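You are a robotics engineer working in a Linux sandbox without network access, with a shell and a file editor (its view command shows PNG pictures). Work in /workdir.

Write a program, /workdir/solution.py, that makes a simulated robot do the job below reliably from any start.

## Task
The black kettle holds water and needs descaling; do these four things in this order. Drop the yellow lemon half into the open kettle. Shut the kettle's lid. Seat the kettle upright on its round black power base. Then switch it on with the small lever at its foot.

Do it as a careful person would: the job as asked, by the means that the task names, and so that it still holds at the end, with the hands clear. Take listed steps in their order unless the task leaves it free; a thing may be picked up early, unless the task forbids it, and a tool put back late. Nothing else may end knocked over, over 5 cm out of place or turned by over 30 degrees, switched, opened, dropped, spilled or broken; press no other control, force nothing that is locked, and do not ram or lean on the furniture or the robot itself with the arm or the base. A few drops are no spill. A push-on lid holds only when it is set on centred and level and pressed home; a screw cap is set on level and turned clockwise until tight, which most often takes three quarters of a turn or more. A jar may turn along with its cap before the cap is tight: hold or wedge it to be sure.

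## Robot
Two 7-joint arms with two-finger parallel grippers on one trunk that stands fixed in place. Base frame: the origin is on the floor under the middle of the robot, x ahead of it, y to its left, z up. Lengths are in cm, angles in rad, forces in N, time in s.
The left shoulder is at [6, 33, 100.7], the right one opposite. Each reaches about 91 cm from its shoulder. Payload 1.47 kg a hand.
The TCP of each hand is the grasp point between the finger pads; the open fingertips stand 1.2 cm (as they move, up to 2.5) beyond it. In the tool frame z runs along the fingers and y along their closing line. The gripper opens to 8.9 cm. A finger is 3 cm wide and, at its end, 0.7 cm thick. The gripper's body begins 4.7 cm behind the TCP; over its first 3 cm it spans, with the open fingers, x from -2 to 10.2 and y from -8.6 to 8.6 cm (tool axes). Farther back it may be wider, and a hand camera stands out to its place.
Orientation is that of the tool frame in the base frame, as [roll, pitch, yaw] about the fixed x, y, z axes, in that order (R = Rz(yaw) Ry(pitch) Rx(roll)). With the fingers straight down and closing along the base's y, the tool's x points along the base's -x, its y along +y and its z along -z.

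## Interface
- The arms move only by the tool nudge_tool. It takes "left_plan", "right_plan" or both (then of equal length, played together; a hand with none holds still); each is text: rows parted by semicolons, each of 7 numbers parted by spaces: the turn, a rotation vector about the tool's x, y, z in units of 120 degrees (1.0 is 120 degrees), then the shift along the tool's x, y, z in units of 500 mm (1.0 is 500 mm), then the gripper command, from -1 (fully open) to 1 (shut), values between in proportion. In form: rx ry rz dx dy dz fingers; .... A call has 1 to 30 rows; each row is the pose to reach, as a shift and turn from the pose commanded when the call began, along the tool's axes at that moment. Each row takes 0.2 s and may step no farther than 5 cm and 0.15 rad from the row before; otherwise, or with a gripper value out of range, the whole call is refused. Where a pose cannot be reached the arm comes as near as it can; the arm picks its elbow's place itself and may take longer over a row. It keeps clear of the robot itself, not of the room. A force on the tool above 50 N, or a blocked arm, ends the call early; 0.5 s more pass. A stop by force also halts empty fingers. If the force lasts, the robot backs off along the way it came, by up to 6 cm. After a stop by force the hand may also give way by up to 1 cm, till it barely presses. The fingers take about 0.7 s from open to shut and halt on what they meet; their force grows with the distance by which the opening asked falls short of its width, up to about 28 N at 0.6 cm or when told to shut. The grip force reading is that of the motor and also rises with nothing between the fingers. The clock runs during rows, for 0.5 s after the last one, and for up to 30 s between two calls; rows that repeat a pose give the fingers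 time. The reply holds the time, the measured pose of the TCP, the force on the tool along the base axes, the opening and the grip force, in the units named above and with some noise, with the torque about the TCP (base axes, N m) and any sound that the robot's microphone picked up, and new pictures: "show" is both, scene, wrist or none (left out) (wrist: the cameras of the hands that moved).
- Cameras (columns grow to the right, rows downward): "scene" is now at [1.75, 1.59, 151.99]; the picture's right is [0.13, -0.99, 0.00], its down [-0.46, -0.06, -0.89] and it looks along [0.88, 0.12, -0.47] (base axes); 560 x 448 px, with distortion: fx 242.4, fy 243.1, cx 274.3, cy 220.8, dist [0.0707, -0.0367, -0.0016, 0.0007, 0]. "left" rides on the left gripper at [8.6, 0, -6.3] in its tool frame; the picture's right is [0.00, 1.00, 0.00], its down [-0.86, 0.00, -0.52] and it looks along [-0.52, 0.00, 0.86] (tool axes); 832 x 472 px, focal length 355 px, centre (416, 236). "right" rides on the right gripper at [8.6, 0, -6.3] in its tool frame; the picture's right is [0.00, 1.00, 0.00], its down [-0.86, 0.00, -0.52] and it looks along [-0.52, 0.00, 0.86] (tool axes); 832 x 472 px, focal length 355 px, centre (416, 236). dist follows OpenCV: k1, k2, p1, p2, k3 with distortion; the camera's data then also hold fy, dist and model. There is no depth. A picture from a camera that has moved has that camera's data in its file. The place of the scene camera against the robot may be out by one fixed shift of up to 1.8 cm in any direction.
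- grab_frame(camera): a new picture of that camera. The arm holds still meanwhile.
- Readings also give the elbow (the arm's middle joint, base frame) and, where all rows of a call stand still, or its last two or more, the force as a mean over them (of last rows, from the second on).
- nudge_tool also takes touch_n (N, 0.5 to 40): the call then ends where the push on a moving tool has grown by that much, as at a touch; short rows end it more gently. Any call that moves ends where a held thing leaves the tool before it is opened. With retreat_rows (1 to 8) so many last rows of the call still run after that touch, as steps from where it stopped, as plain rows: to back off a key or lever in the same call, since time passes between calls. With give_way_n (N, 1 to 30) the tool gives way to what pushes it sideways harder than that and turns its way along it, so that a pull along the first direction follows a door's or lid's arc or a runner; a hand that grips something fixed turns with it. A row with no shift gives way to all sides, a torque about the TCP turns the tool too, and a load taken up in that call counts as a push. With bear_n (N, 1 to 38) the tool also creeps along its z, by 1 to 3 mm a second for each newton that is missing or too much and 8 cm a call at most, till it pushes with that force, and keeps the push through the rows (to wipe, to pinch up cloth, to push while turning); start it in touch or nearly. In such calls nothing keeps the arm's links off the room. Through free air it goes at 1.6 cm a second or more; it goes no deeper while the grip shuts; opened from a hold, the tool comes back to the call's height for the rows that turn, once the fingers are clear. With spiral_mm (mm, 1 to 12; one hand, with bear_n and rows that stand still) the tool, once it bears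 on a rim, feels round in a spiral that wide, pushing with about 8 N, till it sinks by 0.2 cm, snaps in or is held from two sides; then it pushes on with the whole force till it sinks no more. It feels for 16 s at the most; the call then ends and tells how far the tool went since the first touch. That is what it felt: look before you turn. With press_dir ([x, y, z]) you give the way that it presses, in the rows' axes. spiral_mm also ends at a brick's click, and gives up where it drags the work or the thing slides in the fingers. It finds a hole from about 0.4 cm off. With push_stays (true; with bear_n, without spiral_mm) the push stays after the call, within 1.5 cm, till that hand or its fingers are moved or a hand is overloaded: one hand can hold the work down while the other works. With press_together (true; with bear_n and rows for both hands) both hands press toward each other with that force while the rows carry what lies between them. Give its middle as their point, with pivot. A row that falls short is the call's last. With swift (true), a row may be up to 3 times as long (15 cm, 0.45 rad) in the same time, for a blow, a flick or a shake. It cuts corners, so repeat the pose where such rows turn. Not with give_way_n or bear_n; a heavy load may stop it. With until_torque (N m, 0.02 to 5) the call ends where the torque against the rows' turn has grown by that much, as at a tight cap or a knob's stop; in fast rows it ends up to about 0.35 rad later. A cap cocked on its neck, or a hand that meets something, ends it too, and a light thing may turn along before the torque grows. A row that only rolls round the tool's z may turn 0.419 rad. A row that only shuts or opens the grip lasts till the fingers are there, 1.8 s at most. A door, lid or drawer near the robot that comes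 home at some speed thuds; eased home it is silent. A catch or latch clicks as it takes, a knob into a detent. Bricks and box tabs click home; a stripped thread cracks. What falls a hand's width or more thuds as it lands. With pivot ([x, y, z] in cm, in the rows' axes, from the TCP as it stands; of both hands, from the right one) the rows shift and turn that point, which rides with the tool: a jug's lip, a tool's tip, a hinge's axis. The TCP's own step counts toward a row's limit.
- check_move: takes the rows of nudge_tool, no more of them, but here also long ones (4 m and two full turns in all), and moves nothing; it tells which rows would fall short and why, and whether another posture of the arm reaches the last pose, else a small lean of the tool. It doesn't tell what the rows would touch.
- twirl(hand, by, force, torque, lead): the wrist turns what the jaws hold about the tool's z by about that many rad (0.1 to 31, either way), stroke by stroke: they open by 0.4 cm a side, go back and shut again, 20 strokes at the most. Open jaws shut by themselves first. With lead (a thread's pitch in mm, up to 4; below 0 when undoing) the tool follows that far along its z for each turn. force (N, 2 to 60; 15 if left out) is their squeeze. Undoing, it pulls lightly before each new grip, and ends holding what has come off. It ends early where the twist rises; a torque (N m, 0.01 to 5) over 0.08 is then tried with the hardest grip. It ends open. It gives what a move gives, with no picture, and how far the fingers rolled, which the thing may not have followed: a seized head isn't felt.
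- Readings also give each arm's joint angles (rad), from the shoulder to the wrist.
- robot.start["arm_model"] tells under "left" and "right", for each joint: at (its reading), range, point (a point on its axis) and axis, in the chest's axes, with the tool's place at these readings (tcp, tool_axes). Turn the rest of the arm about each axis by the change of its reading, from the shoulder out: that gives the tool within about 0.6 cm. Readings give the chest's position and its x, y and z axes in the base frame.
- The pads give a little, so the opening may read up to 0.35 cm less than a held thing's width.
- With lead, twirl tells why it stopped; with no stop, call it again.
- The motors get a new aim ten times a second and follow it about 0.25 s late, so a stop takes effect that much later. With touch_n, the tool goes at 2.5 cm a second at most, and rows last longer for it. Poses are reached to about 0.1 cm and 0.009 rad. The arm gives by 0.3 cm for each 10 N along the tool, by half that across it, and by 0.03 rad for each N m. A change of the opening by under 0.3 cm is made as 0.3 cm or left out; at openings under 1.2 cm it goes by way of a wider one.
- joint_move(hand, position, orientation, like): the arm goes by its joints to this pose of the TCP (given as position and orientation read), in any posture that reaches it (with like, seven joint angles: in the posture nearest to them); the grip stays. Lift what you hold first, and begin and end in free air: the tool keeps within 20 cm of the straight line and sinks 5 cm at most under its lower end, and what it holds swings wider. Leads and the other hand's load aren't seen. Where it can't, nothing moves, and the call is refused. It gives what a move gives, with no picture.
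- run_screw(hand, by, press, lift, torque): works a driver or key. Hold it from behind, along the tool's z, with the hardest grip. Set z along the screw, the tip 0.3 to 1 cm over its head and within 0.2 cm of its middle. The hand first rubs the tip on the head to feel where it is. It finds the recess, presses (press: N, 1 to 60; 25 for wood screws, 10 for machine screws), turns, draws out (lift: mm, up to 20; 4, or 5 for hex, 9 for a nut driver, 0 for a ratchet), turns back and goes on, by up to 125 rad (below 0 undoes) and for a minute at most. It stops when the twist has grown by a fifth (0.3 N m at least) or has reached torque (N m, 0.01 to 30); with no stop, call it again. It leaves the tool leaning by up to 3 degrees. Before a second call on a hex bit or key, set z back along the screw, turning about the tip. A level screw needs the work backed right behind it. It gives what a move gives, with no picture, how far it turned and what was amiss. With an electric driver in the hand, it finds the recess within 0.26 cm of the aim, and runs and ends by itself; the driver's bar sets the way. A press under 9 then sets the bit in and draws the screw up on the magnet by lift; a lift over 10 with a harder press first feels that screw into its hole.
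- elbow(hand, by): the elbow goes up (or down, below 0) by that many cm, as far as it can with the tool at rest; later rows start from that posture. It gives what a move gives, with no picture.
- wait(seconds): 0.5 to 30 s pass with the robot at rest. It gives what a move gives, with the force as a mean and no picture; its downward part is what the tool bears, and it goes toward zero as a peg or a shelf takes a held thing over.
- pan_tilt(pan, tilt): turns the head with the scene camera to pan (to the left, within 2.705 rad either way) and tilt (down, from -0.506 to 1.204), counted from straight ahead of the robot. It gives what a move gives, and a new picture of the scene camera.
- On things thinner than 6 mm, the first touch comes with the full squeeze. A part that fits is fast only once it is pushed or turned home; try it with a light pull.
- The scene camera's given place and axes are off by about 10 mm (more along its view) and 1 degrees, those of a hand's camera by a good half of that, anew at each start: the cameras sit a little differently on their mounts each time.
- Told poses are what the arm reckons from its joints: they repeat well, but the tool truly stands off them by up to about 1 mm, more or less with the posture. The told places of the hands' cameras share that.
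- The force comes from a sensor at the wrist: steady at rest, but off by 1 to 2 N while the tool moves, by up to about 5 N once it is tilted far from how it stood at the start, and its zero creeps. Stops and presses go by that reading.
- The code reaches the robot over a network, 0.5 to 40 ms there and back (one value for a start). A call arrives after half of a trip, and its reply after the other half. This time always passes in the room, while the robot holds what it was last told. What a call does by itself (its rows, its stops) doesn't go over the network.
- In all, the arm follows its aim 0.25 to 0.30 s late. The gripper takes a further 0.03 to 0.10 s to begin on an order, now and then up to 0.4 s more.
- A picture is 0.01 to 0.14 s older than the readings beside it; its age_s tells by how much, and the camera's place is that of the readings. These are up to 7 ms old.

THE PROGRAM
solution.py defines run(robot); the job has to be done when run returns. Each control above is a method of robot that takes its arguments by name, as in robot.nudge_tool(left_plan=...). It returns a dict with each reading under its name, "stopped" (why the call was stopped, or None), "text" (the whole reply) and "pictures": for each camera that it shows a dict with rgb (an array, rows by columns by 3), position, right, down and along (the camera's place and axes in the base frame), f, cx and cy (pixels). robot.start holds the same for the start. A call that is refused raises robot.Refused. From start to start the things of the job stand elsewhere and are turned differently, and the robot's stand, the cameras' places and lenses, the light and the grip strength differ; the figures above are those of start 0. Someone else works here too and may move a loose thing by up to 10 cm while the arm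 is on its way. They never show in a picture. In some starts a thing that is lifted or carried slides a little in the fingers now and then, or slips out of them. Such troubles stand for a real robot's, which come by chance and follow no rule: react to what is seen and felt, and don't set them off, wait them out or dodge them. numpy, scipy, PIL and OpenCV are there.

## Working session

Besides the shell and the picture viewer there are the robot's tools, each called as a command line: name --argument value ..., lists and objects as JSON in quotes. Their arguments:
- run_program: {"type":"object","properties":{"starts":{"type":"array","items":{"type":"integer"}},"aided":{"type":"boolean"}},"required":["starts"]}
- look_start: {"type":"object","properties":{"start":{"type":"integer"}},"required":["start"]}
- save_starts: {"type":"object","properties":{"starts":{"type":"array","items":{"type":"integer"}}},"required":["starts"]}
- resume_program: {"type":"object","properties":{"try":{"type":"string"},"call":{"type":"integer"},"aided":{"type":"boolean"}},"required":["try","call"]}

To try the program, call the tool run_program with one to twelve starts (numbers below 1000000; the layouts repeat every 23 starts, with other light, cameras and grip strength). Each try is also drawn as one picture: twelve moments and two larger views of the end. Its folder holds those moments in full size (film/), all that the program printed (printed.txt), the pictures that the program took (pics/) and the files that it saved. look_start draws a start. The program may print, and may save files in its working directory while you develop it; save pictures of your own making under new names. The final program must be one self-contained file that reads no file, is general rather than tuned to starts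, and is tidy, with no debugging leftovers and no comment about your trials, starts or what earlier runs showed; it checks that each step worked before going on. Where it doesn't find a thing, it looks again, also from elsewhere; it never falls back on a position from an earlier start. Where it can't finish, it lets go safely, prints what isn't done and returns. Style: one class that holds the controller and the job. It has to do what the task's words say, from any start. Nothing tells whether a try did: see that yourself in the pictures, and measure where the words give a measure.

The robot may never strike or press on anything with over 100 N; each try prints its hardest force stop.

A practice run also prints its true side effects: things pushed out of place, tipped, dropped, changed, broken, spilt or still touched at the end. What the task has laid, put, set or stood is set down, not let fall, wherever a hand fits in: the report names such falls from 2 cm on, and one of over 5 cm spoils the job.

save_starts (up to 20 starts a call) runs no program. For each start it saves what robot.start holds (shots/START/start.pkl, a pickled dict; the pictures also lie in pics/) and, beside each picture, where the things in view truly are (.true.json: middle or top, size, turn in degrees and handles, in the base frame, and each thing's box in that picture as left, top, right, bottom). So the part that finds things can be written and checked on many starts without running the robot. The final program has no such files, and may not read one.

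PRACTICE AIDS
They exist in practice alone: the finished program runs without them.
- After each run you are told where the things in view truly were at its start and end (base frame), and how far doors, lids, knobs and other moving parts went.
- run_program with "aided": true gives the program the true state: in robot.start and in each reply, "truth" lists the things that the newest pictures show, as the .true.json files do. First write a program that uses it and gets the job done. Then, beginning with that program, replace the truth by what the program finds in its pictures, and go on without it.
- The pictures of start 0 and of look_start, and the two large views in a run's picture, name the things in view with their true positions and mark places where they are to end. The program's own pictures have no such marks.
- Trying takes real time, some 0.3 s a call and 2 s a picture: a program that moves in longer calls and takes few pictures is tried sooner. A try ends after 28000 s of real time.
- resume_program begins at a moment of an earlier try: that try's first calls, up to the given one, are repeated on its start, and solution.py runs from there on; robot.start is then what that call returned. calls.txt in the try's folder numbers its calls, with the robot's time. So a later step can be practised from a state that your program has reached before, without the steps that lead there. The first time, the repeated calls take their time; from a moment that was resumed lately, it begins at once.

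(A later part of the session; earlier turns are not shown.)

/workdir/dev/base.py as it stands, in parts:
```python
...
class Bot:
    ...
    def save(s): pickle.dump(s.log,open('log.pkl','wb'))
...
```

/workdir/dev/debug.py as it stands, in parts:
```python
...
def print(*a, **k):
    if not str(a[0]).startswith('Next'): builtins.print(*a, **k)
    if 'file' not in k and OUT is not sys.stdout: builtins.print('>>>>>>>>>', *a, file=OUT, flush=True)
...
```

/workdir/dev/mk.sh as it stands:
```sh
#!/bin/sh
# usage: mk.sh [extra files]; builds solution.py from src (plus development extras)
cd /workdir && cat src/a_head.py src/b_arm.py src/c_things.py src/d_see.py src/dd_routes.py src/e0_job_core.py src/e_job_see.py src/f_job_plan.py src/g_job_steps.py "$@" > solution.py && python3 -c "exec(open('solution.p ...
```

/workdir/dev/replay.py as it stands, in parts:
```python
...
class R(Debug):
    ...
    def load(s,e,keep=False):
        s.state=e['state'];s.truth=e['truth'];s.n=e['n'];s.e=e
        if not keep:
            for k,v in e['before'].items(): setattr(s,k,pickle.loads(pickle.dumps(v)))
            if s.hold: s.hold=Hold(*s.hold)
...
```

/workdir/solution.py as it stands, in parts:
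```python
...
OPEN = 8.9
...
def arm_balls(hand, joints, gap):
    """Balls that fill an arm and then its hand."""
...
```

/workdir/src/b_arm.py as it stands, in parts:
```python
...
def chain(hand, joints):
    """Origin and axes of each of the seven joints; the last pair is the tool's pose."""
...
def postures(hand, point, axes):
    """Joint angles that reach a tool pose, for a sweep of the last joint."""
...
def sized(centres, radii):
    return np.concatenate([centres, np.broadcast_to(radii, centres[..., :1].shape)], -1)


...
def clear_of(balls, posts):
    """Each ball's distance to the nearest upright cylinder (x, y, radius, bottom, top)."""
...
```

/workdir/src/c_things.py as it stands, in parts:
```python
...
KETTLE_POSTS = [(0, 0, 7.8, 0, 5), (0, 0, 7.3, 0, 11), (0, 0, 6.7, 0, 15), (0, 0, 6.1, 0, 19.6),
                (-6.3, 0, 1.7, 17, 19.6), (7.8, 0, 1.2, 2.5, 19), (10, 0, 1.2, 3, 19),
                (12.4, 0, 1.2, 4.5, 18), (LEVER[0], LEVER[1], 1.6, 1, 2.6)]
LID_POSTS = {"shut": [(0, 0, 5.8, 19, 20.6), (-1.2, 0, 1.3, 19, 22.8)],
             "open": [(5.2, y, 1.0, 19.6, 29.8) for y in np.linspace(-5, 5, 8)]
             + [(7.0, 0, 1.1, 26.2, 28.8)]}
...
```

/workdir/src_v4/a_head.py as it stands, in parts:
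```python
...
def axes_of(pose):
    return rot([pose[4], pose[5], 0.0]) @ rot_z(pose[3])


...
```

View /workdir/runs/040_start245/film.png

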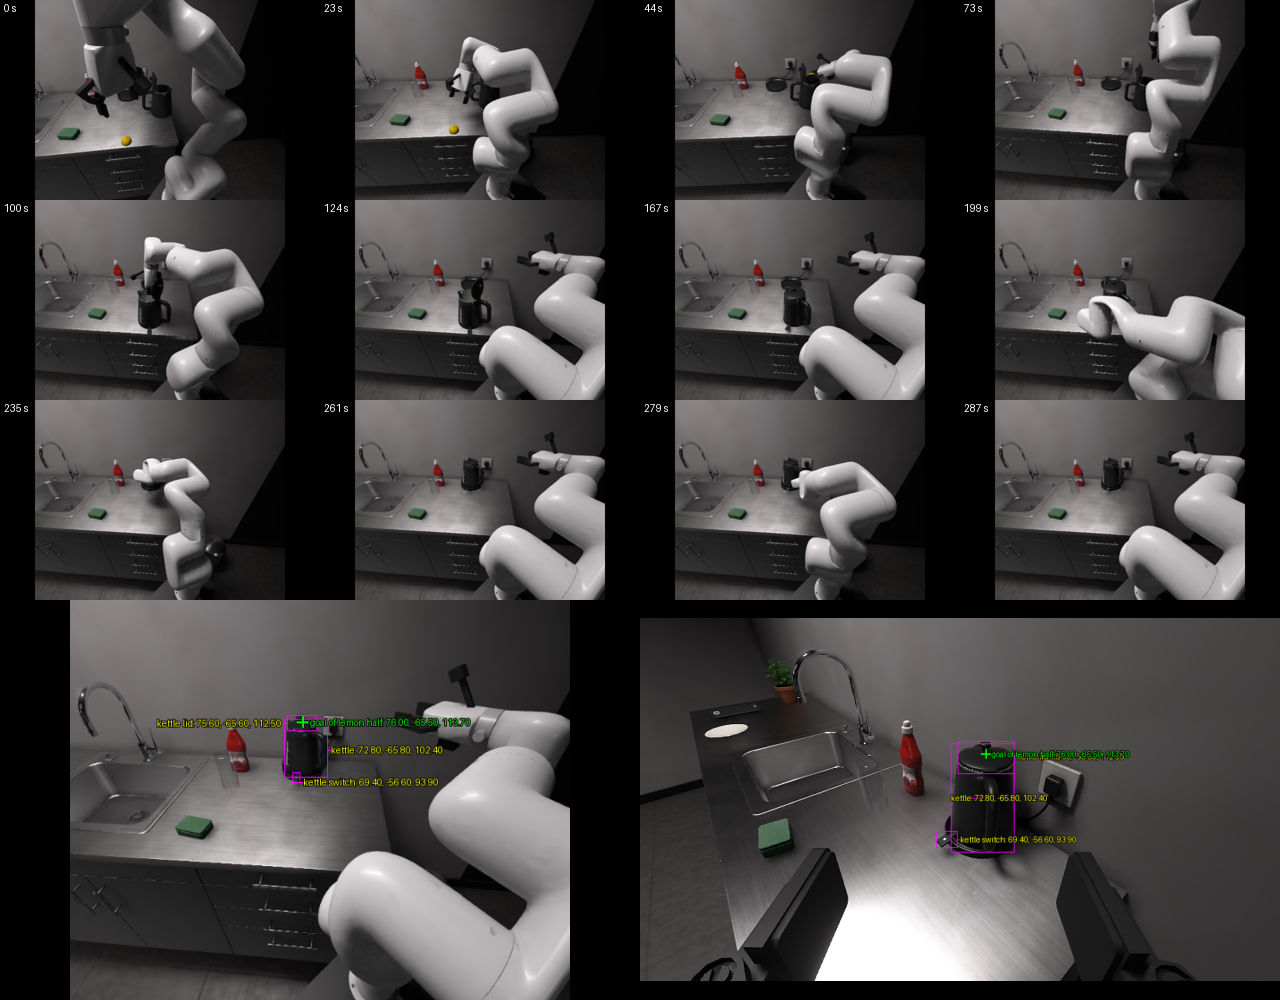

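View /workdir/runs/040_start249/film.png

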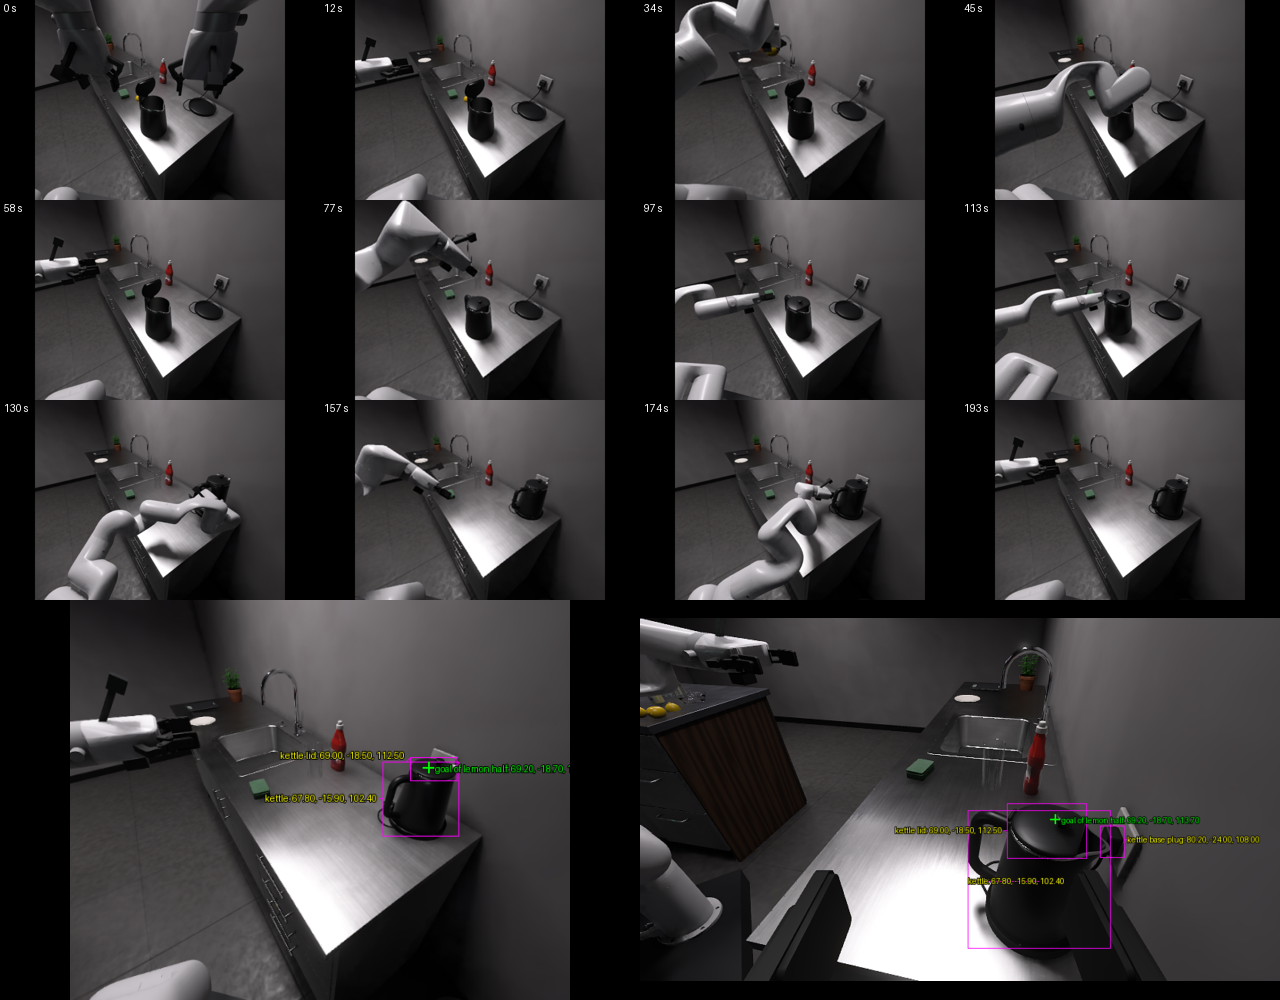

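```bash
cd /workdir && ls runs/040_start245 && ls runs/040_start245/pics | head -5 && cut -c1-170 runs/040_start245/calls.txt | sed -n 40,150p
```

```text
calls.txt
film
film.png
pics
printed.txt
solution.py
000_left.json
000_left.png
000_right.json
000_right.png
000_scene.json
40 46.0 s nudge_tool
41 47.5 s wait
42 47.5 s grab_frame
43 47.6 s grab_frame
44 47.7 s grab_frame
45 49.4 s nudge_tool
46 51.0 s nudge_tool
47 52.2 s joint_move
48 53.4 s joint_move
49 54.8 s nudge_tool
50 55.9 s pan_tilt
51 56.0 s grab_frame
52 56.0 s grab_frame
53 56.1 s grab_frame
54 66.8 s nudge_tool
55 68.4 s joint_move
56 69.9 s joint_move
57 71.4 s joint_move
58 72.9 s joint_move
59 72.9 s grab_frame
60 73.0 s grab_frame
61 73.0 s grab_frame
62 75.0 s nudge_tool
63 75.0 s grab_frame
64 75.1 s grab_frame
65 75.2 s grab_frame
66 79.2 s nudge_tool
67 80.8 s nudge_tool
68 88.0 s nudge_tool
69 94.4 s nudge_tool
70 100.4 s nudge_tool
71 101.6 s nudge_tool
72 103.8 s nudge_tool
73 104.8 s nudge_tool
74 107.2 s nudge_tool
75 107.2 s grab_frame
76 107.3 s grab_frame
77 107.3 s grab_frame
78 108.8 s nudge_tool
79 112.6 s nudge_tool
80 114.4 s nudge_tool
81 115.8 s joint_move
82 117.0 s joint_move
83 119.0 s joint_move
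84 120.2 s joint_move
85 122.6 s nudge_tool
86 123.7 s pan_tilt
87 123.7 s grab_frame
88 123.8 s grab_frame
89 123.9 s grab_frame
90 129.3 s nudge_tool
91 131.6 s joint_move
92 133.2 s joint_move
93 134.6 s joint_move
94 136.7 s joint_move
95 139.6 s joint_move
96 141.1 s joint_move
97 142.3 s joint_move
98 143.7 s joint_move
99 144.9 s joint_move
100 146.3 s joint_move
101 147.2 s joint_move
102 148.1 s joint_move
103 149.1 s joint_move
104 150.0 s joint_move
105 150.9 s joint_move
106 151.7 s joint_move
107 151.8 s grab_frame
108 151.8 s grab_frame
109 151.9 s grab_frame
110 156.4 s joint_move
111 157.8 s joint_move
112 159.3 s joint_move
113 160.8 s joint_move
114 162.9 s joint_move
115 165.5 s nudge_tool
116 166.6 s pan_tilt
117 166.6 s grab_frame
118 166.7 s grab_frame
119 166.8 s grab_frame
120 175.9 s nudge_tool
121 177.4 s joint_move
122 178.9 s joint_move
123 180.4 s joint_move
124 181.9 s joint_move
125 183.4 s joint_move
126 184.8 s joint_move
127 186.3 s joint_move
128 186.3 s grab_frame
129 186.4 s grab_frame
130 186.5 s grab_frame
131 188.5 s nudge_tool
132 188.5 s grab_frame
133 188.6 s grab_frame
134 188.7 s grab_frame
135 192.7 s nudge_tool
136 195.1 s nudge_tool
137 198.6 s nudge_tool
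138 200.0 s nudge_tool
139 200.1 s grab_frame
140 200.1 s grab_frame
141 200.2 s grab_frame
142 201.8 s nudge_tool
143 212.5 s nudge_tool
144 212.6 s grab_frame
145 212.6 s grab_frame
146 212.7 s grab_frame
147 215.2 s nudge_tool
148 224.3 s nudge_tool
149 224.4 s grab_frame
150 224.4 s grab_frame
```

```bash
cd /workdir && cat dev/debug.py && ls runs/040_start245/film runs/040_start245/pics | head -100 && cat dev/q1.py
```

```text
import pickle, time
np.set_printoptions(precision=2, suppress=True, linewidth=170)
import sys, builtins
OUT = sys.stdout
def print(*a, **k):
    if not str(a[0]).startswith('Next'): builtins.print(*a, **k)
    if 'file' not in k and OUT is not sys.stdout: builtins.print('>>>>>>>>>', *a, file=OUT, flush=True)
class Debug(Descaler):
    truth = None
    def __init__(s, robot):
        super().__init__(robot); s.truth = {}; s.log = []; s.calls = []; s.n = 0; s.t0=time.process_time()
    def say(s, *a): print('%3d %5.0f' % (s.n, s.state['clock']), *a, file=OUT, flush=True)
    def call(s, control, **k):
        s.n += 1
        try: r = super().call(control, **k)
        except Setback as e: s.say('REFUSED', str(e)[:150]); raise
        for t in r.get('truth') or []: s.truth.setdefault(t['name'], {}).update(t)
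        for l in r['text'].splitlines():
            if l.startswith('heard'): s.say(l)
        s.calls.append((s.n, control, {a: b for a, b in k.items() if 'plan' not in a}, {a: b for a, b in s.state.items() if a not in ('pictures', 'arm_model')}))
        if r['stopped']: s.say('STOP', r['stopped'][:90], s.state['left_ft_force'], s.state['right_ft_force'])
        return r
    def true(s, n):
        T = s.truth
        if n == 'kettle' and n in T:
            k = T[n]; y = math.radians(k['yaw']); return np.array([k['centre'][0]-3.17*math.cos(y), k['centre'][1]-3.17*math.sin(y), k['centre'][2]-9.8, y, 0, 0])
        if n == 'base' and 'kettle base' in T: b = T['kettle base']; return np.array([*(b.get('top') or b['centre'])[:2], 91, 0, 0, 0])
        if n == 'lemon' and 'lemon half' in T: b = T['lemon half']; return np.array([*b['centre'][:2], b['foot_top_z'][0], 0, 0, 0])
    def fit(s, *a):
        f = super().fit(*a); s.sup.append(round(float(f.support), 2)); return f
    sup = []
    def look(s, *names):
        before = dict(poses={k: v.copy() for k, v in s.poses.items()}, mounts=s.mounts.copy(), mount_trust=s.mount_trust.copy(), lid=s.lid, hold=s.hold and tuple(s.hold))
        s.line = ''; r = super().look(*names); s.say('look', s.line)
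        s.log.append(dict(n=s.n, names=names, before=before, truth=pickle.loads(pickle.dumps(s.truth)), state={k: v for k, v in s.state.items() if k not in ('pictures', 'text', 'arm_model')},
                          pics=[{k: v for k, v in w.items() if k not in ('black', 'yellow', 'green', 'red', 'robot')} for w in s.views]))
        return r
    line = ''
    def find(s, n):
        s.sup = []; ok = super().find(n); s.line += f' {n[0].upper()}' + '/'.join('%d' % (100*v) for v in s.sup[:1] + sorted(s.sup[1:])[-1:])
        if not ok: s.line += 'MISS'
        elif s.true(n) is not None:
            d = s.poses[n] - s.true(n)
            if n == 'lemon': d[:3] = placed(s.poses[n], 2.05 * UP) - s.true(n)[:3]; s.line += 'T%d/%d' % (np.degrees(np.hypot(*s.poses[n][4:])), s.truth['lemon half'].get('tilt', -1))
            s.line += '(%.1f %.1f' % (d[0], d[1])
            if n == 'kettle': s.line += ' z%.1f y%.0f t%.1f/%d' % (d[2], np.degrees(wrap(d[3])), np.degrees(np.hypot(*s.poses[n][4:])), s.truth[n]['tilt'])
            s.line += ')'
        else: s.line += str(s.poses[n][:4])
        return ok
    def approach(s, plan):
        b = plan.builder; name = b.__name__ if hasattr(b, '__name__') else b.func.__name__ + getattr(b.args[0], '__name__', '') + str(b.args[1:])
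        s.say('== approach', name, plan.hand, '%.1f' % plan.cost, plan.draw[0, :6] if plan.draw is not None else '')
        return super().approach(plan)
    def grip(s, hand, gap):
        a = s.asked[hand]; super().grip(hand, gap)
        if gap < a and s.gap(hand) > gap + .1: s.say('grip', gap, s.gap(hand), s.state[hand + '_ft_force'], s.state[hand + '_moment'])
    def lid_standing(s):
        v = super().lid_standing(); s.say('lid %.2f' % v); return v
    def lemon_shows_inside(s):
        v = super().lemon_shows_inside(); s.say('inside', v); return v
    def lamp_glow(s):
        v = super().lamp_glow(); s.say('lamp %.0f' % v); return v
    def run(s):
        try: super().run()
        finally:
            s.say('end cpu %.0f' % (time.process_time()-s.t0)); pickle.dump(s.log, open('log.pkl', 'wb')); pickle.dump(s.calls, open('calls.pkl', 'wb'))
def run(robot):
    global OUT; OUT = open('trace.txt', 'w')
    Debug(robot).run()
runs/040_start245/film:
00_0s.png
01_23s.png
02_44s.png
03_73s.png
04_100s.png
05_124s.png
06_167s.png
07_199s.png
08_235s.png
09_261s.png
10_279s.png
11_287s.png

runs/040_start245/pics:
000_left.json
000_left.png
000_right.json
000_right.png
000_scene.json
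000_scene.png
012_scene.json
012_scene.png
013_scene.json
013_scene.png
014_left.json
014_left.png
015_right.json
015_right.png
019_scene.json
019_scene.png
020_left.json
020_left.png
021_right.json
021_right.png
023_scene.json
023_scene.png
024_left.json
024_left.png
025_right.json
025_right.png
034_scene.json
034_scene.png
035_left.json
035_left.png
036_right.json
036_right.png
038_scene.json
038_scene.png
039_left.json
039_left.png
040_right.json
040_right.png
042_scene.json
042_scene.png
043_left.json
043_left.png
044_right.json
044_right.png
047_scene.json
047_scene.png
048_left.json
048_left.png
049_right.json
049_right.png
056_scene.json
056_scene.png
057_scene.json
057_scene.png
058_left.json
058_left.png
059_right.json
059_right.png
067_scene.json
067_scene.png
068_left.json
068_left.png
069_right.json
069_right.png
071_scene.json
071_scene.png
072_left.json
072_left.png
073_right.json
073_right.png
088_scene.json
088_scene.png
089_left.json
089_left.png
090_right.json
090_right.png
101_scene.json
101_scene.png
102_scene.json
102_scene.png
103_left.json
103_left.png
104_right.json
104_right.png
125_scene.json
import pickle,sys,numpy as np
np.set_printoptions(precision=2, suppress=True, linewidth=190)
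d=sys.argv[1]; lo,hi=int(sys.argv[2]),int(sys.argv[3]); h=sys.argv[4]
calls=pickle.load(open(f'runs/{d}/calls.pkl','rb')); log=pickle.load(open(f'runs/{d}/log.pkl','rb'))
L={e['n']:e for e in log}
for n,c,k,s in calls:
    if lo<=n<=hi:
        t={x['name']:x for x in s.get('truth') or []}
        kk=t.get('kettle',{}); b=t.get('kettle base',{})
        print(n,c,{a:b for a,b in k.items() if a in('touch_n','camera')},np.array(s[h+'_position']),np.array(s[h+'_orientation']),'F',s[h+'_ft_force'],'M',s[h+'_moment'],'K',kk.get('centre'),kk.get('yaw'),kk.get('tilt'),'B',b.get('top') or b.get('centre'))
        if n in L: print('    before',{a:b for a,b in L[n]['before']['poses'].items() if a in('kettle','base')})
```

```bash
cd /workdir && dev/mk.sh dev/debug.py && cat > dev/q30.py <<'E'
import pickle,sys,glob,numpy as np
exec(open('/workdir/solution.py').read().split('import pickle, time')[0])
np.set_printoptions(precision=2, suppress=True, linewidth=190)
tot=0; bad=0
for f in sorted(sum((glob.glob(f'runs/{p}*/calls.pkl') for p in sys.argv[1:]),[])):
    calls=pickle.load(open(f,'rb')); prev=None
    for n,c,k,s in calls:
        if c=='joint_move' and prev is not None:
            h=k['hand']; like=np.array(k['like']); got=np.array(s[h+'_joint angles']); was=np.array(prev[h+'_joint angles'])
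            a=np.linalg.norm(arm_balls(h,like,OPEN)-arm_balls(h,got,OPEN),axis=1).max(); tot+=1
            if a>5:
                bad+=1; print(f.split('/')[1],n,h[0],'%.0f'%a,'was',was,'like',like,'got',got,'dt %.1f'%(s['clock']-prev['clock']))
        prev=s
print(tot,bad)
E
python3 dev/q30.py 03 | tail -70
```

```text
1618 solution.py
031_start69 6 r 7 was [ 0.47 -0.18 -0.2   1.33  0.59  1.91 -2.09] like [ 0.12 -0.14 -0.3   1.51  1.2   1.64 -1.76] got [-1.34 -0.23  0.88  1.49  1.47  1.88 -1.81] dt 2.7
031_start79 172 r 6 was [ 0.98  1.01 -1.32  0.96 -0.04  1.29  1.49] like [ 1.08  1.34 -1.48  0.89 -0.23  1.28  2.07] got [ 1.01  1.15 -1.06  0.87 -0.69  1.37  2.23] dt 1.5
032_start99 58 r 10 was [ 0.51  0.69 -1.63  1.47  1.68  1.46 -0.7 ] like [ 1.03  1.33 -2.32  1.2   1.9   1.54 -0.29] got [ 1.23  1.   -1.85  1.2   1.35  1.18 -0.31] dt 2.4
032_start99 59 r 5 was [ 1.23  1.   -1.85  1.2   1.35  1.18 -0.31] like [ 1.06  1.13 -1.99  1.22  1.59  1.35 -0.32] got [ 1.13  0.94 -1.74  1.22  1.29  1.16 -0.3 ] dt 1.8
032_start99 60 r 12 was [ 1.13  0.94 -1.74  1.22  1.29  1.16 -0.3 ] like [ 1.03  1.33 -2.32  1.2   1.9   1.54 -0.29] got [ 1.26  0.9  -1.73  1.21  1.2   1.09 -0.29] dt 1.0
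032_start99 61 r 6 was [ 1.26  0.9  -1.73  1.21  1.2   1.09 -0.29] like [ 1.04  1.15 -1.93  1.22  1.47  1.18 -0.28] got [ 1.1   0.93 -1.65  1.24  1.13  0.98 -0.22] dt 1.2
032_start99 62 r 14 was [ 1.1   0.93 -1.65  1.24  1.13  0.98 -0.22] like [ 1.03  1.33 -2.32  1.2   1.9   1.54 -0.29] got [ 1.27  0.81 -1.61  1.22  1.05  1.01 -0.25] dt 1.2
032_start99 64 r 10 was [ 1.1   1.02 -1.87  1.21  1.39  1.19 -0.3 ] like [ 1.03  1.33 -2.32  1.2   1.9   1.54 -0.29] got [ 1.23  0.98 -1.83  1.2   1.32  1.16 -0.31] dt 1.8
032_start99 65 r 5 was [ 1.23  0.98 -1.83  1.2   1.32  1.16 -0.31] like [ 1.04  1.17 -1.94  1.17  1.58  1.26 -0.29] got [ 1.09  0.98 -1.67  1.18  1.28  1.07 -0.28] dt 1.1
032_start99 66 r 13 was [ 1.09  0.98 -1.67  1.18  1.28  1.07 -0.28] like [ 1.03  1.33 -2.32  1.2   1.9   1.54 -0.29] got [ 1.26  0.88 -1.7   1.21  1.16  1.07 -0.28] dt 1.8
032_start99 67 r 9 was [ 1.26  0.88 -1.7   1.21  1.16  1.07 -0.28] like [ 1.03  1.22 -1.99  1.28  1.7   1.22 -0.38] got [ 1.11  0.87 -1.56  1.29  1.2   0.88 -0.34] dt 1.3
035_start50 34 l 6 was [-0.44  0.59  1.21  1.49  0.16  0.64 -1.07] like [-0.62  1.04  1.73  1.46 -0.05  0.53 -0.98] got [-0.64  0.83  1.57  1.45  0.41  0.56 -1.26] dt 2.0
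038_start38 126 r 17 was [ 0.42  0.63 -2.04  1.8   0.98  1.42 -0.54] like [ 0.89  1.17 -2.52  1.69  1.03  1.58 -0.2 ] got [ 1.51  0.76 -2.42  1.76  0.37  1.19  0.19] dt 2.1
038_start38 128 r 9 was [ 1.02  0.82 -2.27  1.71  0.74  1.33 -0.03] like [ 0.89  1.17 -2.52  1.69  1.03  1.58 -0.2 ] got [ 1.18  0.98 -2.43  1.73  0.73  1.35 -0.04] dt 0.9
038_start38 129 r 11 was [ 1.18  0.98 -2.43  1.73  0.73  1.35 -0.04] like [ 0.94  1.01 -2.27  1.68  0.88  1.41 -0.2 ] got [ 1.3   0.68 -2.21  1.73  0.43  1.17  0.07] dt 1.2
038_start38 130 r 8 was [ 1.3   0.68 -2.21  1.73  0.43  1.17  0.07] like [ 1.04  0.96 -2.32  1.7   0.76  1.35 -0.08] got [ 1.31  0.74 -2.29  1.72  0.44  1.19  0.12] dt 0.9
038_start38 131 r 16 was [ 1.31  0.74 -2.29  1.72  0.44  1.19  0.12] like [ 0.82  1.12 -2.34  1.59  0.54  1.66 -0.05] got [ 1.31  0.66 -2.19  1.62 -0.04  1.52  0.39] dt 1.4
038_start38 132 r 7 was [ 1.31  0.66 -2.19  1.62 -0.04  1.52  0.39] like [ 1.04  0.9  -2.27  1.68  0.5   1.53  0.06] got [ 1.25  0.72 -2.25  1.69  0.27  1.45  0.24] dt 1.2
039_start38 62 r 10 was [-1.87  0.58  1.59  1.1  -0.03  1.69 -0.95] like [-2.01  1.09  2.14  1.09 -0.65  1.8  -0.79] got [-2.17  0.75  1.71  1.12 -0.13  1.67 -1.06] dt 1.1
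039_start38 63 r 5 was [-2.17  0.75  1.71  1.12 -0.13  1.67 -1.06] like [-2.03  1.    1.89  1.06 -0.29  1.78 -0.95] got [-2.08  0.83  1.66  1.07 -0.03  1.75 -1.09] dt 0.9
039_start41 34 r 11 was [ 0.47  0.99 -1.69  1.1   1.77  0.93 -0.52] like [ 0.61  1.43 -2.33  0.94  2.45  1.03 -0.39] got [ 0.75  1.06 -1.57  0.89  1.77  0.69 -0.59] dt 1.1
039_start61 61 r 10 was [-1.6   0.4   1.51  1.1  -0.1   1.8  -0.88] like [-1.88  1.01  2.12  0.94 -0.74  1.92 -0.79] got [-2.02  0.68  1.6   0.97 -0.17  1.77 -1.05] dt 1.2
039_start61 102 r 10 was [-2.    0.79  1.86  1.67 -0.18  1.4  -0.54] like [-2.2   1.1   2.46  1.67 -0.55  1.52 -0.29] got [-2.52  0.87  2.39  1.7  -0.19  1.4  -0.55] dt 1.3
039_start61 104 r 7 was [-2.45  0.94  2.37  1.65 -0.27  1.42 -0.52] like [-2.2   1.1   2.46  1.67 -0.55  1.52 -0.29] got [-2.43  0.94  2.4   1.7  -0.29  1.41 -0.47] dt 0.9
039_start61 106 r 8 was [-2.49  1.12  2.59  1.78 -0.28  1.37 -0.45] like [-2.2   1.1   2.46  1.67 -0.55  1.52 -0.29] got [-2.47  0.9   2.39  1.7  -0.25  1.4  -0.52] dt 1.2
039_start61 108 r 7 was [-2.48  0.99  2.41  1.69 -0.31  1.42 -0.55] like [-2.2   1.1   2.46  1.67 -0.55  1.52 -0.29] got [-2.42  0.94  2.4   1.7  -0.31  1.42 -0.47] dt 1.7
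3227 26
```

run_program --starts '[245,240]' --aided true

```text
start 245: the program ran to its end; ended at 366 s after 254 calls; force stops 0; side effects: none; picture: runs/041_start245/film.png
truly, at the start (base frame, cm): lemon half middle [39.6, -33.2, 93.0], turned -78.0 degrees; kettle middle [42.5, -64.3, 100.8], turned 52.0 degrees; kettle lid middle [43.7, -62.6, 116.6], turned to 81.8 degrees (shut 0.0, open 82.0); kettle base top [75.8, -65.2, 92.7], turned -141.0 degrees; kettle switch middle [51.5, -68.4, 93.2], turned to 0.0 degrees (shut 0.0, open 14.0)
truly, at the end (base frame, cm): kettle middle [74.4, -67.5, 102.4], turned -126.0 degrees; kettle lid middle [76.0, -65.3, 112.5], turned to -0.0 degrees (shut 0.0, open 82.0); kettle switch middle [65.2, -63.9, 93.9], turned to 14.0 degrees (shut 0.0, open 14.0)
truly, parts that move: kettle lid turns from 0 (shut) to 82 (open) degrees: 81.8 at the start, -0 to 81.9 on the way, -0 at the end; kettle switch turns from 0 (shut) to 14 (open) degrees: 0 at the start, 0 to 14 on the way, 14 at the end; top sink unit drawer slides from 0 (shut) to 475 (open) mm: 0 at the start, 0 to 0 on the way, 0 at the end; second sink unit drawer slides from 0 (shut) to 475 (open) mm: 0 at the start, 0 to 0 on the way, 0 at the end
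Setback: stopped in row 18 (right hand): the force on the tool changed by as much as was asked; the commanded pose now lies on the row's line, as far along as the tool got.
Done.

start 240: the program ran to its end; ended at 374 s after 290 calls; force stops 0; side effects: none; picture: runs/041_start240/film.png
truly, at the start (base frame, cm): lemon half middle [93.7, 21.4, 93.0], turned -3.0 degrees; kettle middle [64.5, 8.5, 100.8], turned -137.0 degrees; kettle lid middle [63.0, 7.0, 116.6], turned to 81.8 degrees (shut 0.0, open 82.0); kettle base top [90.2, -20.8, 92.7], turned 60.0 degrees; kettle switch middle [56.2, 13.9, 93.2], turned to 0.0 degrees (shut 0.0, open 14.0)
truly, at the end (base frame, cm): kettle middle [88.5, -23.1, 102.4], turned -118.0 degrees; kettle lid middle [89.9, -20.7, 112.5], turned to -0.0 degrees (shut 0.0, open 82.0); kettle switch middle [79.0, -20.6, 93.9], turned to 14.0 degrees (shut 0.0, open 14.0)
truly, parts that move: kettle lid turns from 0 (shut) to 82 (open) degrees: 81.8 at the start, -0 to 81.9 on the way, -0 at the end; kettle switch turns from 0 (shut) to 14 (open) degrees: 0 at the start, 0 to 14 on the way, 14 at the end; top sink unit drawer slides from 0 (shut) to 475 (open) mm: 0 at the start, 0 to 0 on the way, 0 at the end; second sink unit drawer slides from 0 (shut) to 475 (open) mm: 0 at the start, 0 to 0 on the way, 0 at the end
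Done.
```

```bash
cd /workdir && cat runs/041_start245/trace.txt | cut -c1-200; python3 dev/q30.py 041
```

```text
 13    16 look  K66/49(-0.1 -0.0 z-0.0 y6 t0.0/0) B82/35(0.2 -0.5) C64[ 16.28 -51.32  91.    -0.79] K81(-0.1 -0.1 z-0.0 y1 t0.0/0) B84(0.2 -0.5) C65/65[ 16.25 -51.35  91.    -0.79]
 13    16 lid 0.71
>>>>>>>>> Next: drop the lemon into the kettle.
 13    16 == approach take_route right 0.2 [1.   0.69 0.95 0.71 1.   0.61]
 18    28 look  K82(-0.2 -0.1 z-0.0 y0 t0.0/0) B57/18(0.0 -0.4) L80T0/0(-0.0 0.1)
 22    30 look  K78(-0.0 -0.1 z-0.0 y-0 t0.0/0) B76(0.1 -0.4) L82T0/0(-0.0 0.1)
 25    37 grip 3.7 5.21 [-0.1, 0.2, 1.3] [-0.15, 0.0, 0.0]
 27    41 == approach drop_route right 0.5 [0.78 0.37 0.   0.18 0.39 1.  ]
 32    45 look  K81(-0.1 -0.1 z-0.0 y-0 t0.0/0) B86(0.1 -0.3)
 36    48 look  K83(-0.0 -0.1 z0.0 y-0 t0.0/0) B82(0.0 -0.3)
 40    52 look  K82(0.1 -0.2 z-0.0 y0 t0.0/0) B82(0.1 -0.3)
 41    54 heard: thud
 45    55 look  K83(0.1 -0.2 z-0.0 y0 t0.0/0) B82(0.1 -0.3)
 45    55 inside True
 54    63 look  K89(-0.0 -0.0 z0.0 y-0 t0.0/0) B83(0.2 -0.3)
 54    63 lid 0.75
>>>>>>>>> Next: shut the lid.
 54    63 == approach shift_routerim_hold() right 16.4 [0.78 0.93 0.99 1.   0.12 0.78]
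 63    84 look  K84(-0.1 -0.1 z0.0 y-0 t0.0/0) B84(-0.1 -0.2)
 67    86 look  K85(-0.2 -0.1 z0.0 y0 t0.0/0) B80(-0.2 -0.1)
 69    92 grip 0.0 0.72 [-0.9, 0.6, 1.1] [0.15, 0.85, 0.06]
 78   114 look  K85(-0.1 0.0 z0.0 y-0 t0.0/0) B82(-0.3 -0.0)
 89   129 look  K84(-0.2 -0.0 z-0.0 y0 t0.0/0) B87(-0.0 -0.0)
 89   129 lid 0.80
>>>>>>>>> Next: shut the lid.
 89   129 == approach shift_routetow_hold() right 8.0 [0.   0.22 0.08 0.63 0.56 1.  ]
 97   149 look  K81(-0.2 0.0 z-0.0 y-0 t0.0/0) B84(-0.1 -0.1)
101   152 look  K78(-0.2 0.0 z-0.0 y-0 t0.0/0) B82(-0.0 -0.1)
103   157 grip 0.0 2.39 [-0.8, 1.3, 0.0] [-0.08, -0.03, -0.26]
104   166 STOP stopped in row 18 (right hand): the force on the tool changed by as much as was asked; the [0.7, 0.4, -0.8] [1.5, 4.1, 2.8]
109   168 look  K79(-0.2 -0.0 z-0.0 y-0 t0.0/0) B55/46(-0.1 -0.2)
>>>>>>>>> Setback: stopped in row 18 (right hand): the force on the tool changed by as much as was asked; the commanded pose now lies on the row's line, as far along as the tool got.
120   184 look  K86(-0.1 -0.0 z-0.0 y0 t0.0/0) B85(-0.0 -0.1)
120   184 lid 0.88
>>>>>>>>> Next: shut the lid.
120   184 == approach shift_routetow_hold() right 5.0 [0.95 0.33 0.95 0.54 0.74 0.71]
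126   199 look  K83(-0.1 -0.0 z-0.0 y0 t0.0/0) B86(-0.2 0.1)
130   201 look  K86(-0.2 -0.0 z-0.0 y0 t0.0/0) B86(-0.2 0.1)
132   207 grip 0.0 2.39 [0.9, 0.2, 0.7] [-0.15, 0.06, -0.15]
137   213 look  K76(-0.1 -0.1 z-0.0 y0 t0.0/0) B46/32MISS
146   226 look  K82(-0.1 -0.1 z-0.0 y-0 t0.0/0) B85(0.0 -0.1)
146   226 lid 0.85
>>>>>>>>> Next: shut the lid.
146   226 == approach lid_route right 0.5 [0.69 0.49 0.39 0.1  1.   0.38]
152   235 look  K87(-0.1 -0.0 z-0.0 y0 t0.0/0) B85(-0.2 0.0)
156   237 look  K83(-0.1 -0.0 z0.0 y0 t0.0/0) B86(-0.2 0.1)
157   242 heard: click
165   251 look  K81(-0.1 -0.1 z0.0 y0 t0.0/0) B85(-0.0 -0.0)
165   251 lid 0.15
>>>>>>>>> Next: seat the kettle on its base.
165   251 == approach seat_route(None,) right 1.4 [0.81 0.84 1.   0.46 0.23 0.36]
174   263 look  K74(-0.1 -0.2 z0.0 y0 t0.0/0) B78(0.0 -0.2)
178   266 look  K78(-0.1 -0.2 z-0.0 y0 t0.0/0) B83(0.1 -0.1)
180   271 grip 0.0 4.79 [-0.5, -1.8, -1.0] [-1.09, 0.36, -0.13]
185   276 look  K75(0.5 0.1 z0.1 y-1 t2.3/3) B74(-0.0 -0.1)
190   279 look  K70(0.1 0.0 z0.1 y0 t0.9/1) B74(-0.0 -0.1)
192   286 STOP stopped in row 9 (right hand): the force on the tool changed by as much as was asked; the  [0.4, -0.5, -0.6] [-0.5, 0.5, -15.5]
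195   286 look  K74(-0.0 -0.7 z-0.2 y-1 t2.3/1) B57/32(-0.0 -0.1)
201   298 look  K78(-0.1 0.3 z0.2 y1 t1.5/2) B61/41(-0.0 -0.1)
206   308 look  K75(-0.5 0.4 z0.2 y2 t0.6/1) BMISS
208   314 STOP stopped in row 16 (right hand): the force on the tool changed by as much as was asked; the [0.2, 0.0, -0.7] [-0.2, -0.1, -9.1]
216   320 look  K76(-0.5 0.2 z0.1 y2 t1.0/0) B83(0.0 -0.2)
229   340 look  K76(-0.3 0.0 z0.0 y0 t0.3/0) B84(-0.0 -0.1)
229   340 lid 0.00
>>>>>>>>> Next: switch the kettle on.
229   340 == approach lever_route right 0.1 [0.66 0.29 0.96 0.83 0.65 0.93]
235   345 look  K74(-0.2 -0.1 z-0.0 y-0 t0.1/0) B84(-0.1 -0.0)
239   348 look  K74(-0.2 0.0 z-0.0 y0 t0.3/0) B83(-0.2 -0.0)
240   353 heard: click
247   359 look  K73(-0.2 -0.1 z-0.0 y-0 t0.2/0) B82(-0.2 -0.0)
247   359 lamp 166
254   366 look  K78(-0.2 -0.2 z-0.0 y-0 t0.5/0) B83(-0.0 -0.1)
254   366 lid 0.01
>>>>>>>>> Done.
254   366 end cpu 64
126 0
```

```bash
cd /workdir && python3 -c "
from PIL import Image
import glob
fs=['runs/040_start245/pics/'+x for x in ('102_scene.png','125_scene.png','127_right.png')]
print(sorted(x.split('/')[-1] for x in glob.glob('runs/040_start245/pics/*.png'))[30:60])
ims=[Image.open(f).convert('RGB') for f in fs]
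W=sum(i.width for i in ims); o=Image.new('RGB',(W,472)); x=0
for i in ims: o.paste(i,(x,0)); x+=i.width
o.save('/tmp/v.png')
"
```

```text
['068_left.png', '069_right.png', '071_scene.png', '072_left.png', '073_right.png', '088_scene.png', '089_left.png', '090_right.png', '101_scene.png', '102_scene.png', '103_left.png', '104_right.png', '125_scene.png', '126_left.png', '127_right.png', '135_scene.png', '136_scene.png', '137_left.png', '138_right.png', '149_scene.png', '150_left.png', '151_right.png', '153_scene.png', '154_left.png', '155_right.png', '161_scene.png', '162_left.png', '163_right.png', '167_scene.png', '168_left.png']
```

View /tmp/v.png

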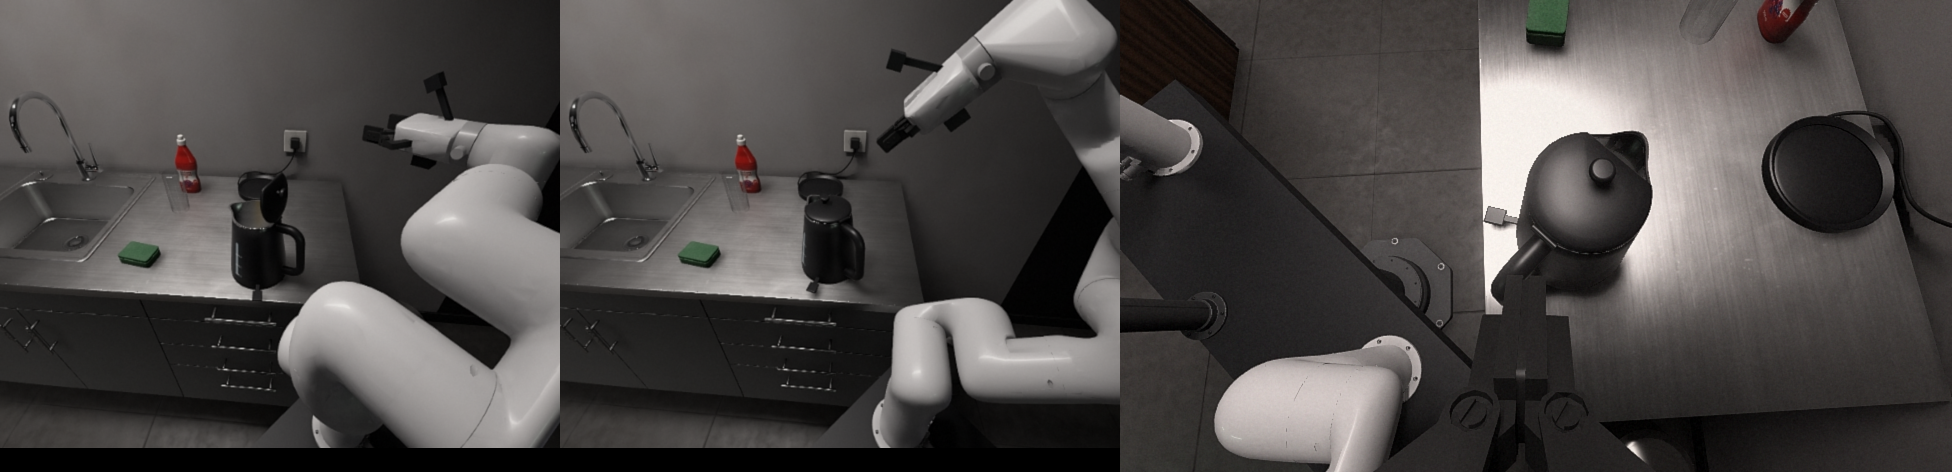

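```bash
cd /workdir && cat > solution.py <<'E'
def run(robot):
    s = robot.start
    print(s['clock'], s['right_joint angles'], s['right_position'], s['right_ft_force'])
    print([l for l in s['text'].splitlines() if l.startswith('heard') or 'stop' in l or 'short' in l])
    r = robot.grab_frame(camera='scene')
    print([(t['name'], t.get('centre'), t.get('yaw')) for t in r['truth'] if 'kettle' in t['name']])
E
```

```text
(no output)
```

resume_program --try "040_start245" --call 93 --aided true

```text
start 245: the program ran to its end; ended at 135 s after 1 calls; force stops 0; side effects: none; picture: runs/042_start245/film.png
truly, at the start (base frame, cm): lemon half middle [39.6, -33.2, 93.0], turned -78.0 degrees; kettle middle [42.5, -64.3, 100.8], turned 52.0 degrees; kettle lid middle [43.7, -62.6, 116.6], turned to 81.8 degrees (shut 0.0, open 82.0); kettle base top [75.8, -65.2, 92.7], turned -141.0 degrees; kettle switch middle [51.5, -68.4, 93.2], turned to 0.0 degrees (shut 0.0, open 14.0)
truly, at the end (base frame, cm): lemon half middle [40.9, -36.8, 94.7], turned 69.0 degrees; kettle middle [40.5, -40.5, 100.8], turned -160.0 degrees; kettle lid middle [38.5, -41.3, 116.6], turned to 82.0 degrees (shut 0.0, open 82.0); kettle base top [75.8, -65.2, 92.7], turned -141.0 degrees; kettle switch middle [34.9, -32.3, 93.2], turned to 0.0 degrees (shut 0.0, open 14.0); used highball glass middle [84.9, -35.4, 98.5], turned 135.0 degrees; sponge middle [69.2, -15.4, 92.6]; top sink unit drawer middle [56.3, -46.2, 78.7], slid to 0.0 (shut 0.0, open 47.5); kettle base middle [75.8, -65.2, 92.1], turned -51.0 degrees; kettle base plug middle [73.2, -80.5, 108.0], turned -135.0 degrees
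truly, parts that move: kettle lid turns from 0 (shut) to 82 (open) degrees: 81.8 at the start, 81.8 to 82 on the way, 82 at the end; kettle switch turns from 0 (shut) to 14 (open) degrees: 0 at the start, 0 to 0 on the way, 0 at the end; top sink unit drawer slides from 0 (shut) to 475 (open) mm: 0 at the start, 0 to 0 on the way, 0 at the end; second sink unit drawer slides from 0 (shut) to 475 (open) mm: 0 at the start, 0 to 0 on the way, 0 at the end
134.6 [-1.792, 0.19, 1.597, 1.398, 0.176, 1.578, -0.637] [54.22, -42.13, 121.54] [-0.5, 0.7, 0.6]
[]
[('kettle', [40.5, -40.5, 100.8], -160.0), ('kettle lid', [38.5, -41.3, 116.6], None), ('kettle base', None, -141.0), ('kettle switch', [34.9, -32.3, 93.2], None), ('kettle base', [75.8, -65.2, 92.1], -51.0), ('kettle base plug', [73.2, -80.5, 108.0], -135.0)]
```

resume_program --try "040_start245" --call 94 --aided true

```text
start 245: the program ran to its end; ended at 137 s after 1 calls; force stops 0; side effects: none; picture: runs/043_start245/film.png
truly, at the start (base frame, cm): lemon half middle [39.6, -33.2, 93.0], turned -78.0 degrees; kettle middle [42.5, -64.3, 100.8], turned 52.0 degrees; kettle lid middle [43.7, -62.6, 116.6], turned to 81.8 degrees (shut 0.0, open 82.0); kettle base top [75.8, -65.2, 92.7], turned -141.0 degrees; kettle switch middle [51.5, -68.4, 93.2], turned to 0.0 degrees (shut 0.0, open 14.0)
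truly, at the end (base frame, cm): lemon half middle [40.9, -36.8, 94.7], turned 69.0 degrees; kettle middle [40.5, -40.5, 100.8], turned -160.0 degrees; kettle lid middle [38.5, -41.3, 116.6], turned to 82.0 degrees (shut 0.0, open 82.0); kettle base top [75.8, -65.2, 92.7], turned -141.0 degrees; kettle switch middle [34.9, -32.3, 93.2], turned to 0.0 degrees (shut 0.0, open 14.0)
truly, parts that move: kettle lid turns from 0 (shut) to 82 (open) degrees: 81.8 at the start, 81.8 to 82 on the way, 82 at the end; kettle switch turns from 0 (shut) to 14 (open) degrees: 0 at the start, 0 to 0 on the way, 0 at the end; top sink unit drawer slides from 0 (shut) to 475 (open) mm: 0 at the start, 0 to 0 on the way, 0 at the end
136.7 [-2.046, 0.646, 2.084, 1.555, -0.024, 1.663, -0.576] [45.66, -42.36, 123.58] [-0.1, 1.0, 0.6]
[]
[('kettle', [40.5, -40.5, 100.8], -160.0), ('kettle lid', [38.5, -41.3, 116.6], None), ('kettle base', None, -141.0), ('kettle switch', [34.9, -32.3, 93.2], None)]
```

resume_program --try "040_start245" --call 95 --aided true

```text
start 245: the program ran to its end; ended at 140 s after 1 calls; force stops 0; side effects: none; picture: runs/044_start245/film.png
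truly, at the start (base frame, cm): lemon half middle [39.6, -33.2, 93.0], turned -78.0 degrees; kettle middle [42.5, -64.3, 100.8], turned 52.0 degrees; kettle lid middle [43.7, -62.6, 116.6], turned to 81.8 degrees (shut 0.0, open 82.0); kettle base top [75.8, -65.2, 92.7], turned -141.0 degrees; kettle switch middle [51.5, -68.4, 93.2], turned to 0.0 degrees (shut 0.0, open 14.0)
truly, at the end (base frame, cm): lemon half middle [37.5, -44.6, 94.8], turned 15.0 degrees; kettle middle [37.2, -45.2, 100.8], turned 126.0 degrees; kettle lid middle [35.9, -43.4, 116.6], turned to 81.9 degrees (shut 0.0, open 82.0); kettle base top [75.8, -65.2, 92.7], turned -141.0 degrees; kettle switch middle [43.6, -37.6, 93.2], turned to 0.0 degrees (shut 0.0, open 14.0)
truly, parts that move: kettle lid turns from 0 (shut) to 82 (open) degrees: 81.8 at the start, 81.8 to 82 on the way, 81.9 at the end; kettle switch turns from 0 (shut) to 14 (open) degrees: 0 at the start, 0 to 0 on the way, 0 at the end; top sink unit drawer slides from 0 (shut) to 475 (open) mm: 0 at the start, 0 to 0 on the way, 0 at the end
139.5 [-2.361, -0.597, 0.494, 1.581, 1.18, 2.562, -1.868] [29.96, -47.43, 131.43] [-0.1, 1.6, 0.0]
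[]
[('kettle', [37.2, -45.2, 100.8], 126.0), ('kettle lid', [35.9, -43.4, 116.6], None), ('kettle base', None, -141.0), ('kettle switch', [43.6, -37.6, 93.2], None)]
```

```bash
cd /workdir && dev/mk.sh && cat > /tmp/t.py <<'E'
exec(open('/workdir/solution.py').read())
np.set_printoptions(precision=2, suppress=True, linewidth=190)
a=np.array([-2.046, 0.646, 2.084, 1.555, -0.024, 1.663, -0.576]); b=np.array([-2.361, -0.597, 0.494, 1.581, 1.18, 2.562, -1.868])
z=np.array([-1.792, 0.19, 1.597, 1.398, 0.176, 1.578, -0.637])
k=np.array([43.5,-39.4,91,np.radians(-160),0,0])
for p,q in ((z,a),(a,b)):
  for s in np.linspace(0,1,11):
    j=p+s*(q-p); balls=arm_balls('right',j,0.0)
    own=sized((balls[:,:3]-k[:3])@axes_of(k),balls[:,3:]); r=clear_of(own,KETTLE_POSTS+LID_POSTS['open'])
    print('%.1f'%s,chain('right',j)[0][6],chain('right',j)[0][2],'%.1f'%r.min(),r.argmin())
o,ax=chain('right',b); P=postures('right',o[6],ax[6]); P=P[np.argsort(np.abs(P-a).max(1))]; print(P[:8])
E
python3 /tmp/t.py
```

```text
1547 solution.py
0.0 [ 54.21 -42.08 121.51] [  9.94 -39.42 129.5 ] 9.3 19
0.1 [ 53.61 -42.1  121.17] [  9.5  -40.54 129.28] 8.8 19
0.2 [ 52.96 -42.11 120.97] [  9.   -41.63 129.03] 8.3 19
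0.3 [ 52.25 -42.1  120.91] [  8.44 -42.69 128.74] 8.1 14
0.4 [ 51.49 -42.09 120.98] [  7.82 -43.72 128.41] 7.9 14
0.5 [ 50.67 -42.09 121.18] [  7.13 -44.7  128.05] 7.5 25
0.6 [ 49.79 -42.1  121.49] [  6.4  -45.65 127.64] 7.0 21
0.7 [ 48.85 -42.14 121.89] [  5.61 -46.55 127.2 ] 6.3 21
0.8 [ 47.84 -42.2  122.39] [  4.76 -47.4  126.72] 5.7 21
0.9 [ 46.78 -42.29 122.97] [  3.87 -48.2  126.2 ] 5.1 20
1.0 [ 45.65 -42.41 123.61] [  2.94 -48.95 125.65] 4.4 20
0.0 [ 45.65 -42.41 123.61] [  2.94 -48.95 125.65] 4.4 20
0.1 [ 44.6  -44.28 119.66] [  3.99 -46.78 127.01] 1.2 21
0.2 [ 42.94 -46.29 117.1 ] [  5.09 -44.57 128.11] -0.5 21
0.3 [ 40.97 -48.24 115.88] [  6.25 -42.33 128.97] -0.4 18
0.4 [ 38.93 -49.98 115.87] [  7.48 -40.05 129.58] 0.8 18
0.5 [ 36.95 -51.36 116.93] [  8.78 -37.74 129.96] 2.9 18
0.6 [ 35.1  -52.27 118.88] [ 10.16 -35.38 130.08] 4.7 18
0.7 [ 33.41 -52.51 121.55] [ 11.65 -33.   129.93] 6.0 18
0.8 [ 31.95 -51.9  124.73] [ 13.24 -30.6  129.47] 7.4 13
0.9 [ 30.77 -50.24 128.14] [ 14.94 -28.21 128.69] 9.4 13
1.0 [ 29.98 -47.38 131.42] [ 16.74 -25.87 127.53] 11.3 14
[[-2.44  1.1   2.55  1.74 -0.18  1.68 -0.59]
 [-2.56  1.03  2.53  1.74 -0.08  1.67 -0.69]
 [-2.32  1.17  2.58  1.73 -0.28  1.71 -0.49]
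 [-2.2   1.24  2.62  1.72 -0.38  1.75 -0.39]
 [-2.68  0.96  2.52  1.74  0.02  1.66 -0.79]
 [-2.07  1.3   2.68  1.71 -0.48  1.8  -0.29]
 [-1.94  1.36  2.74  1.7  -0.58  1.87 -0.2 ]
 [-1.79  1.41  2.83  1.68 -0.68  1.96 -0.1 ]]
```

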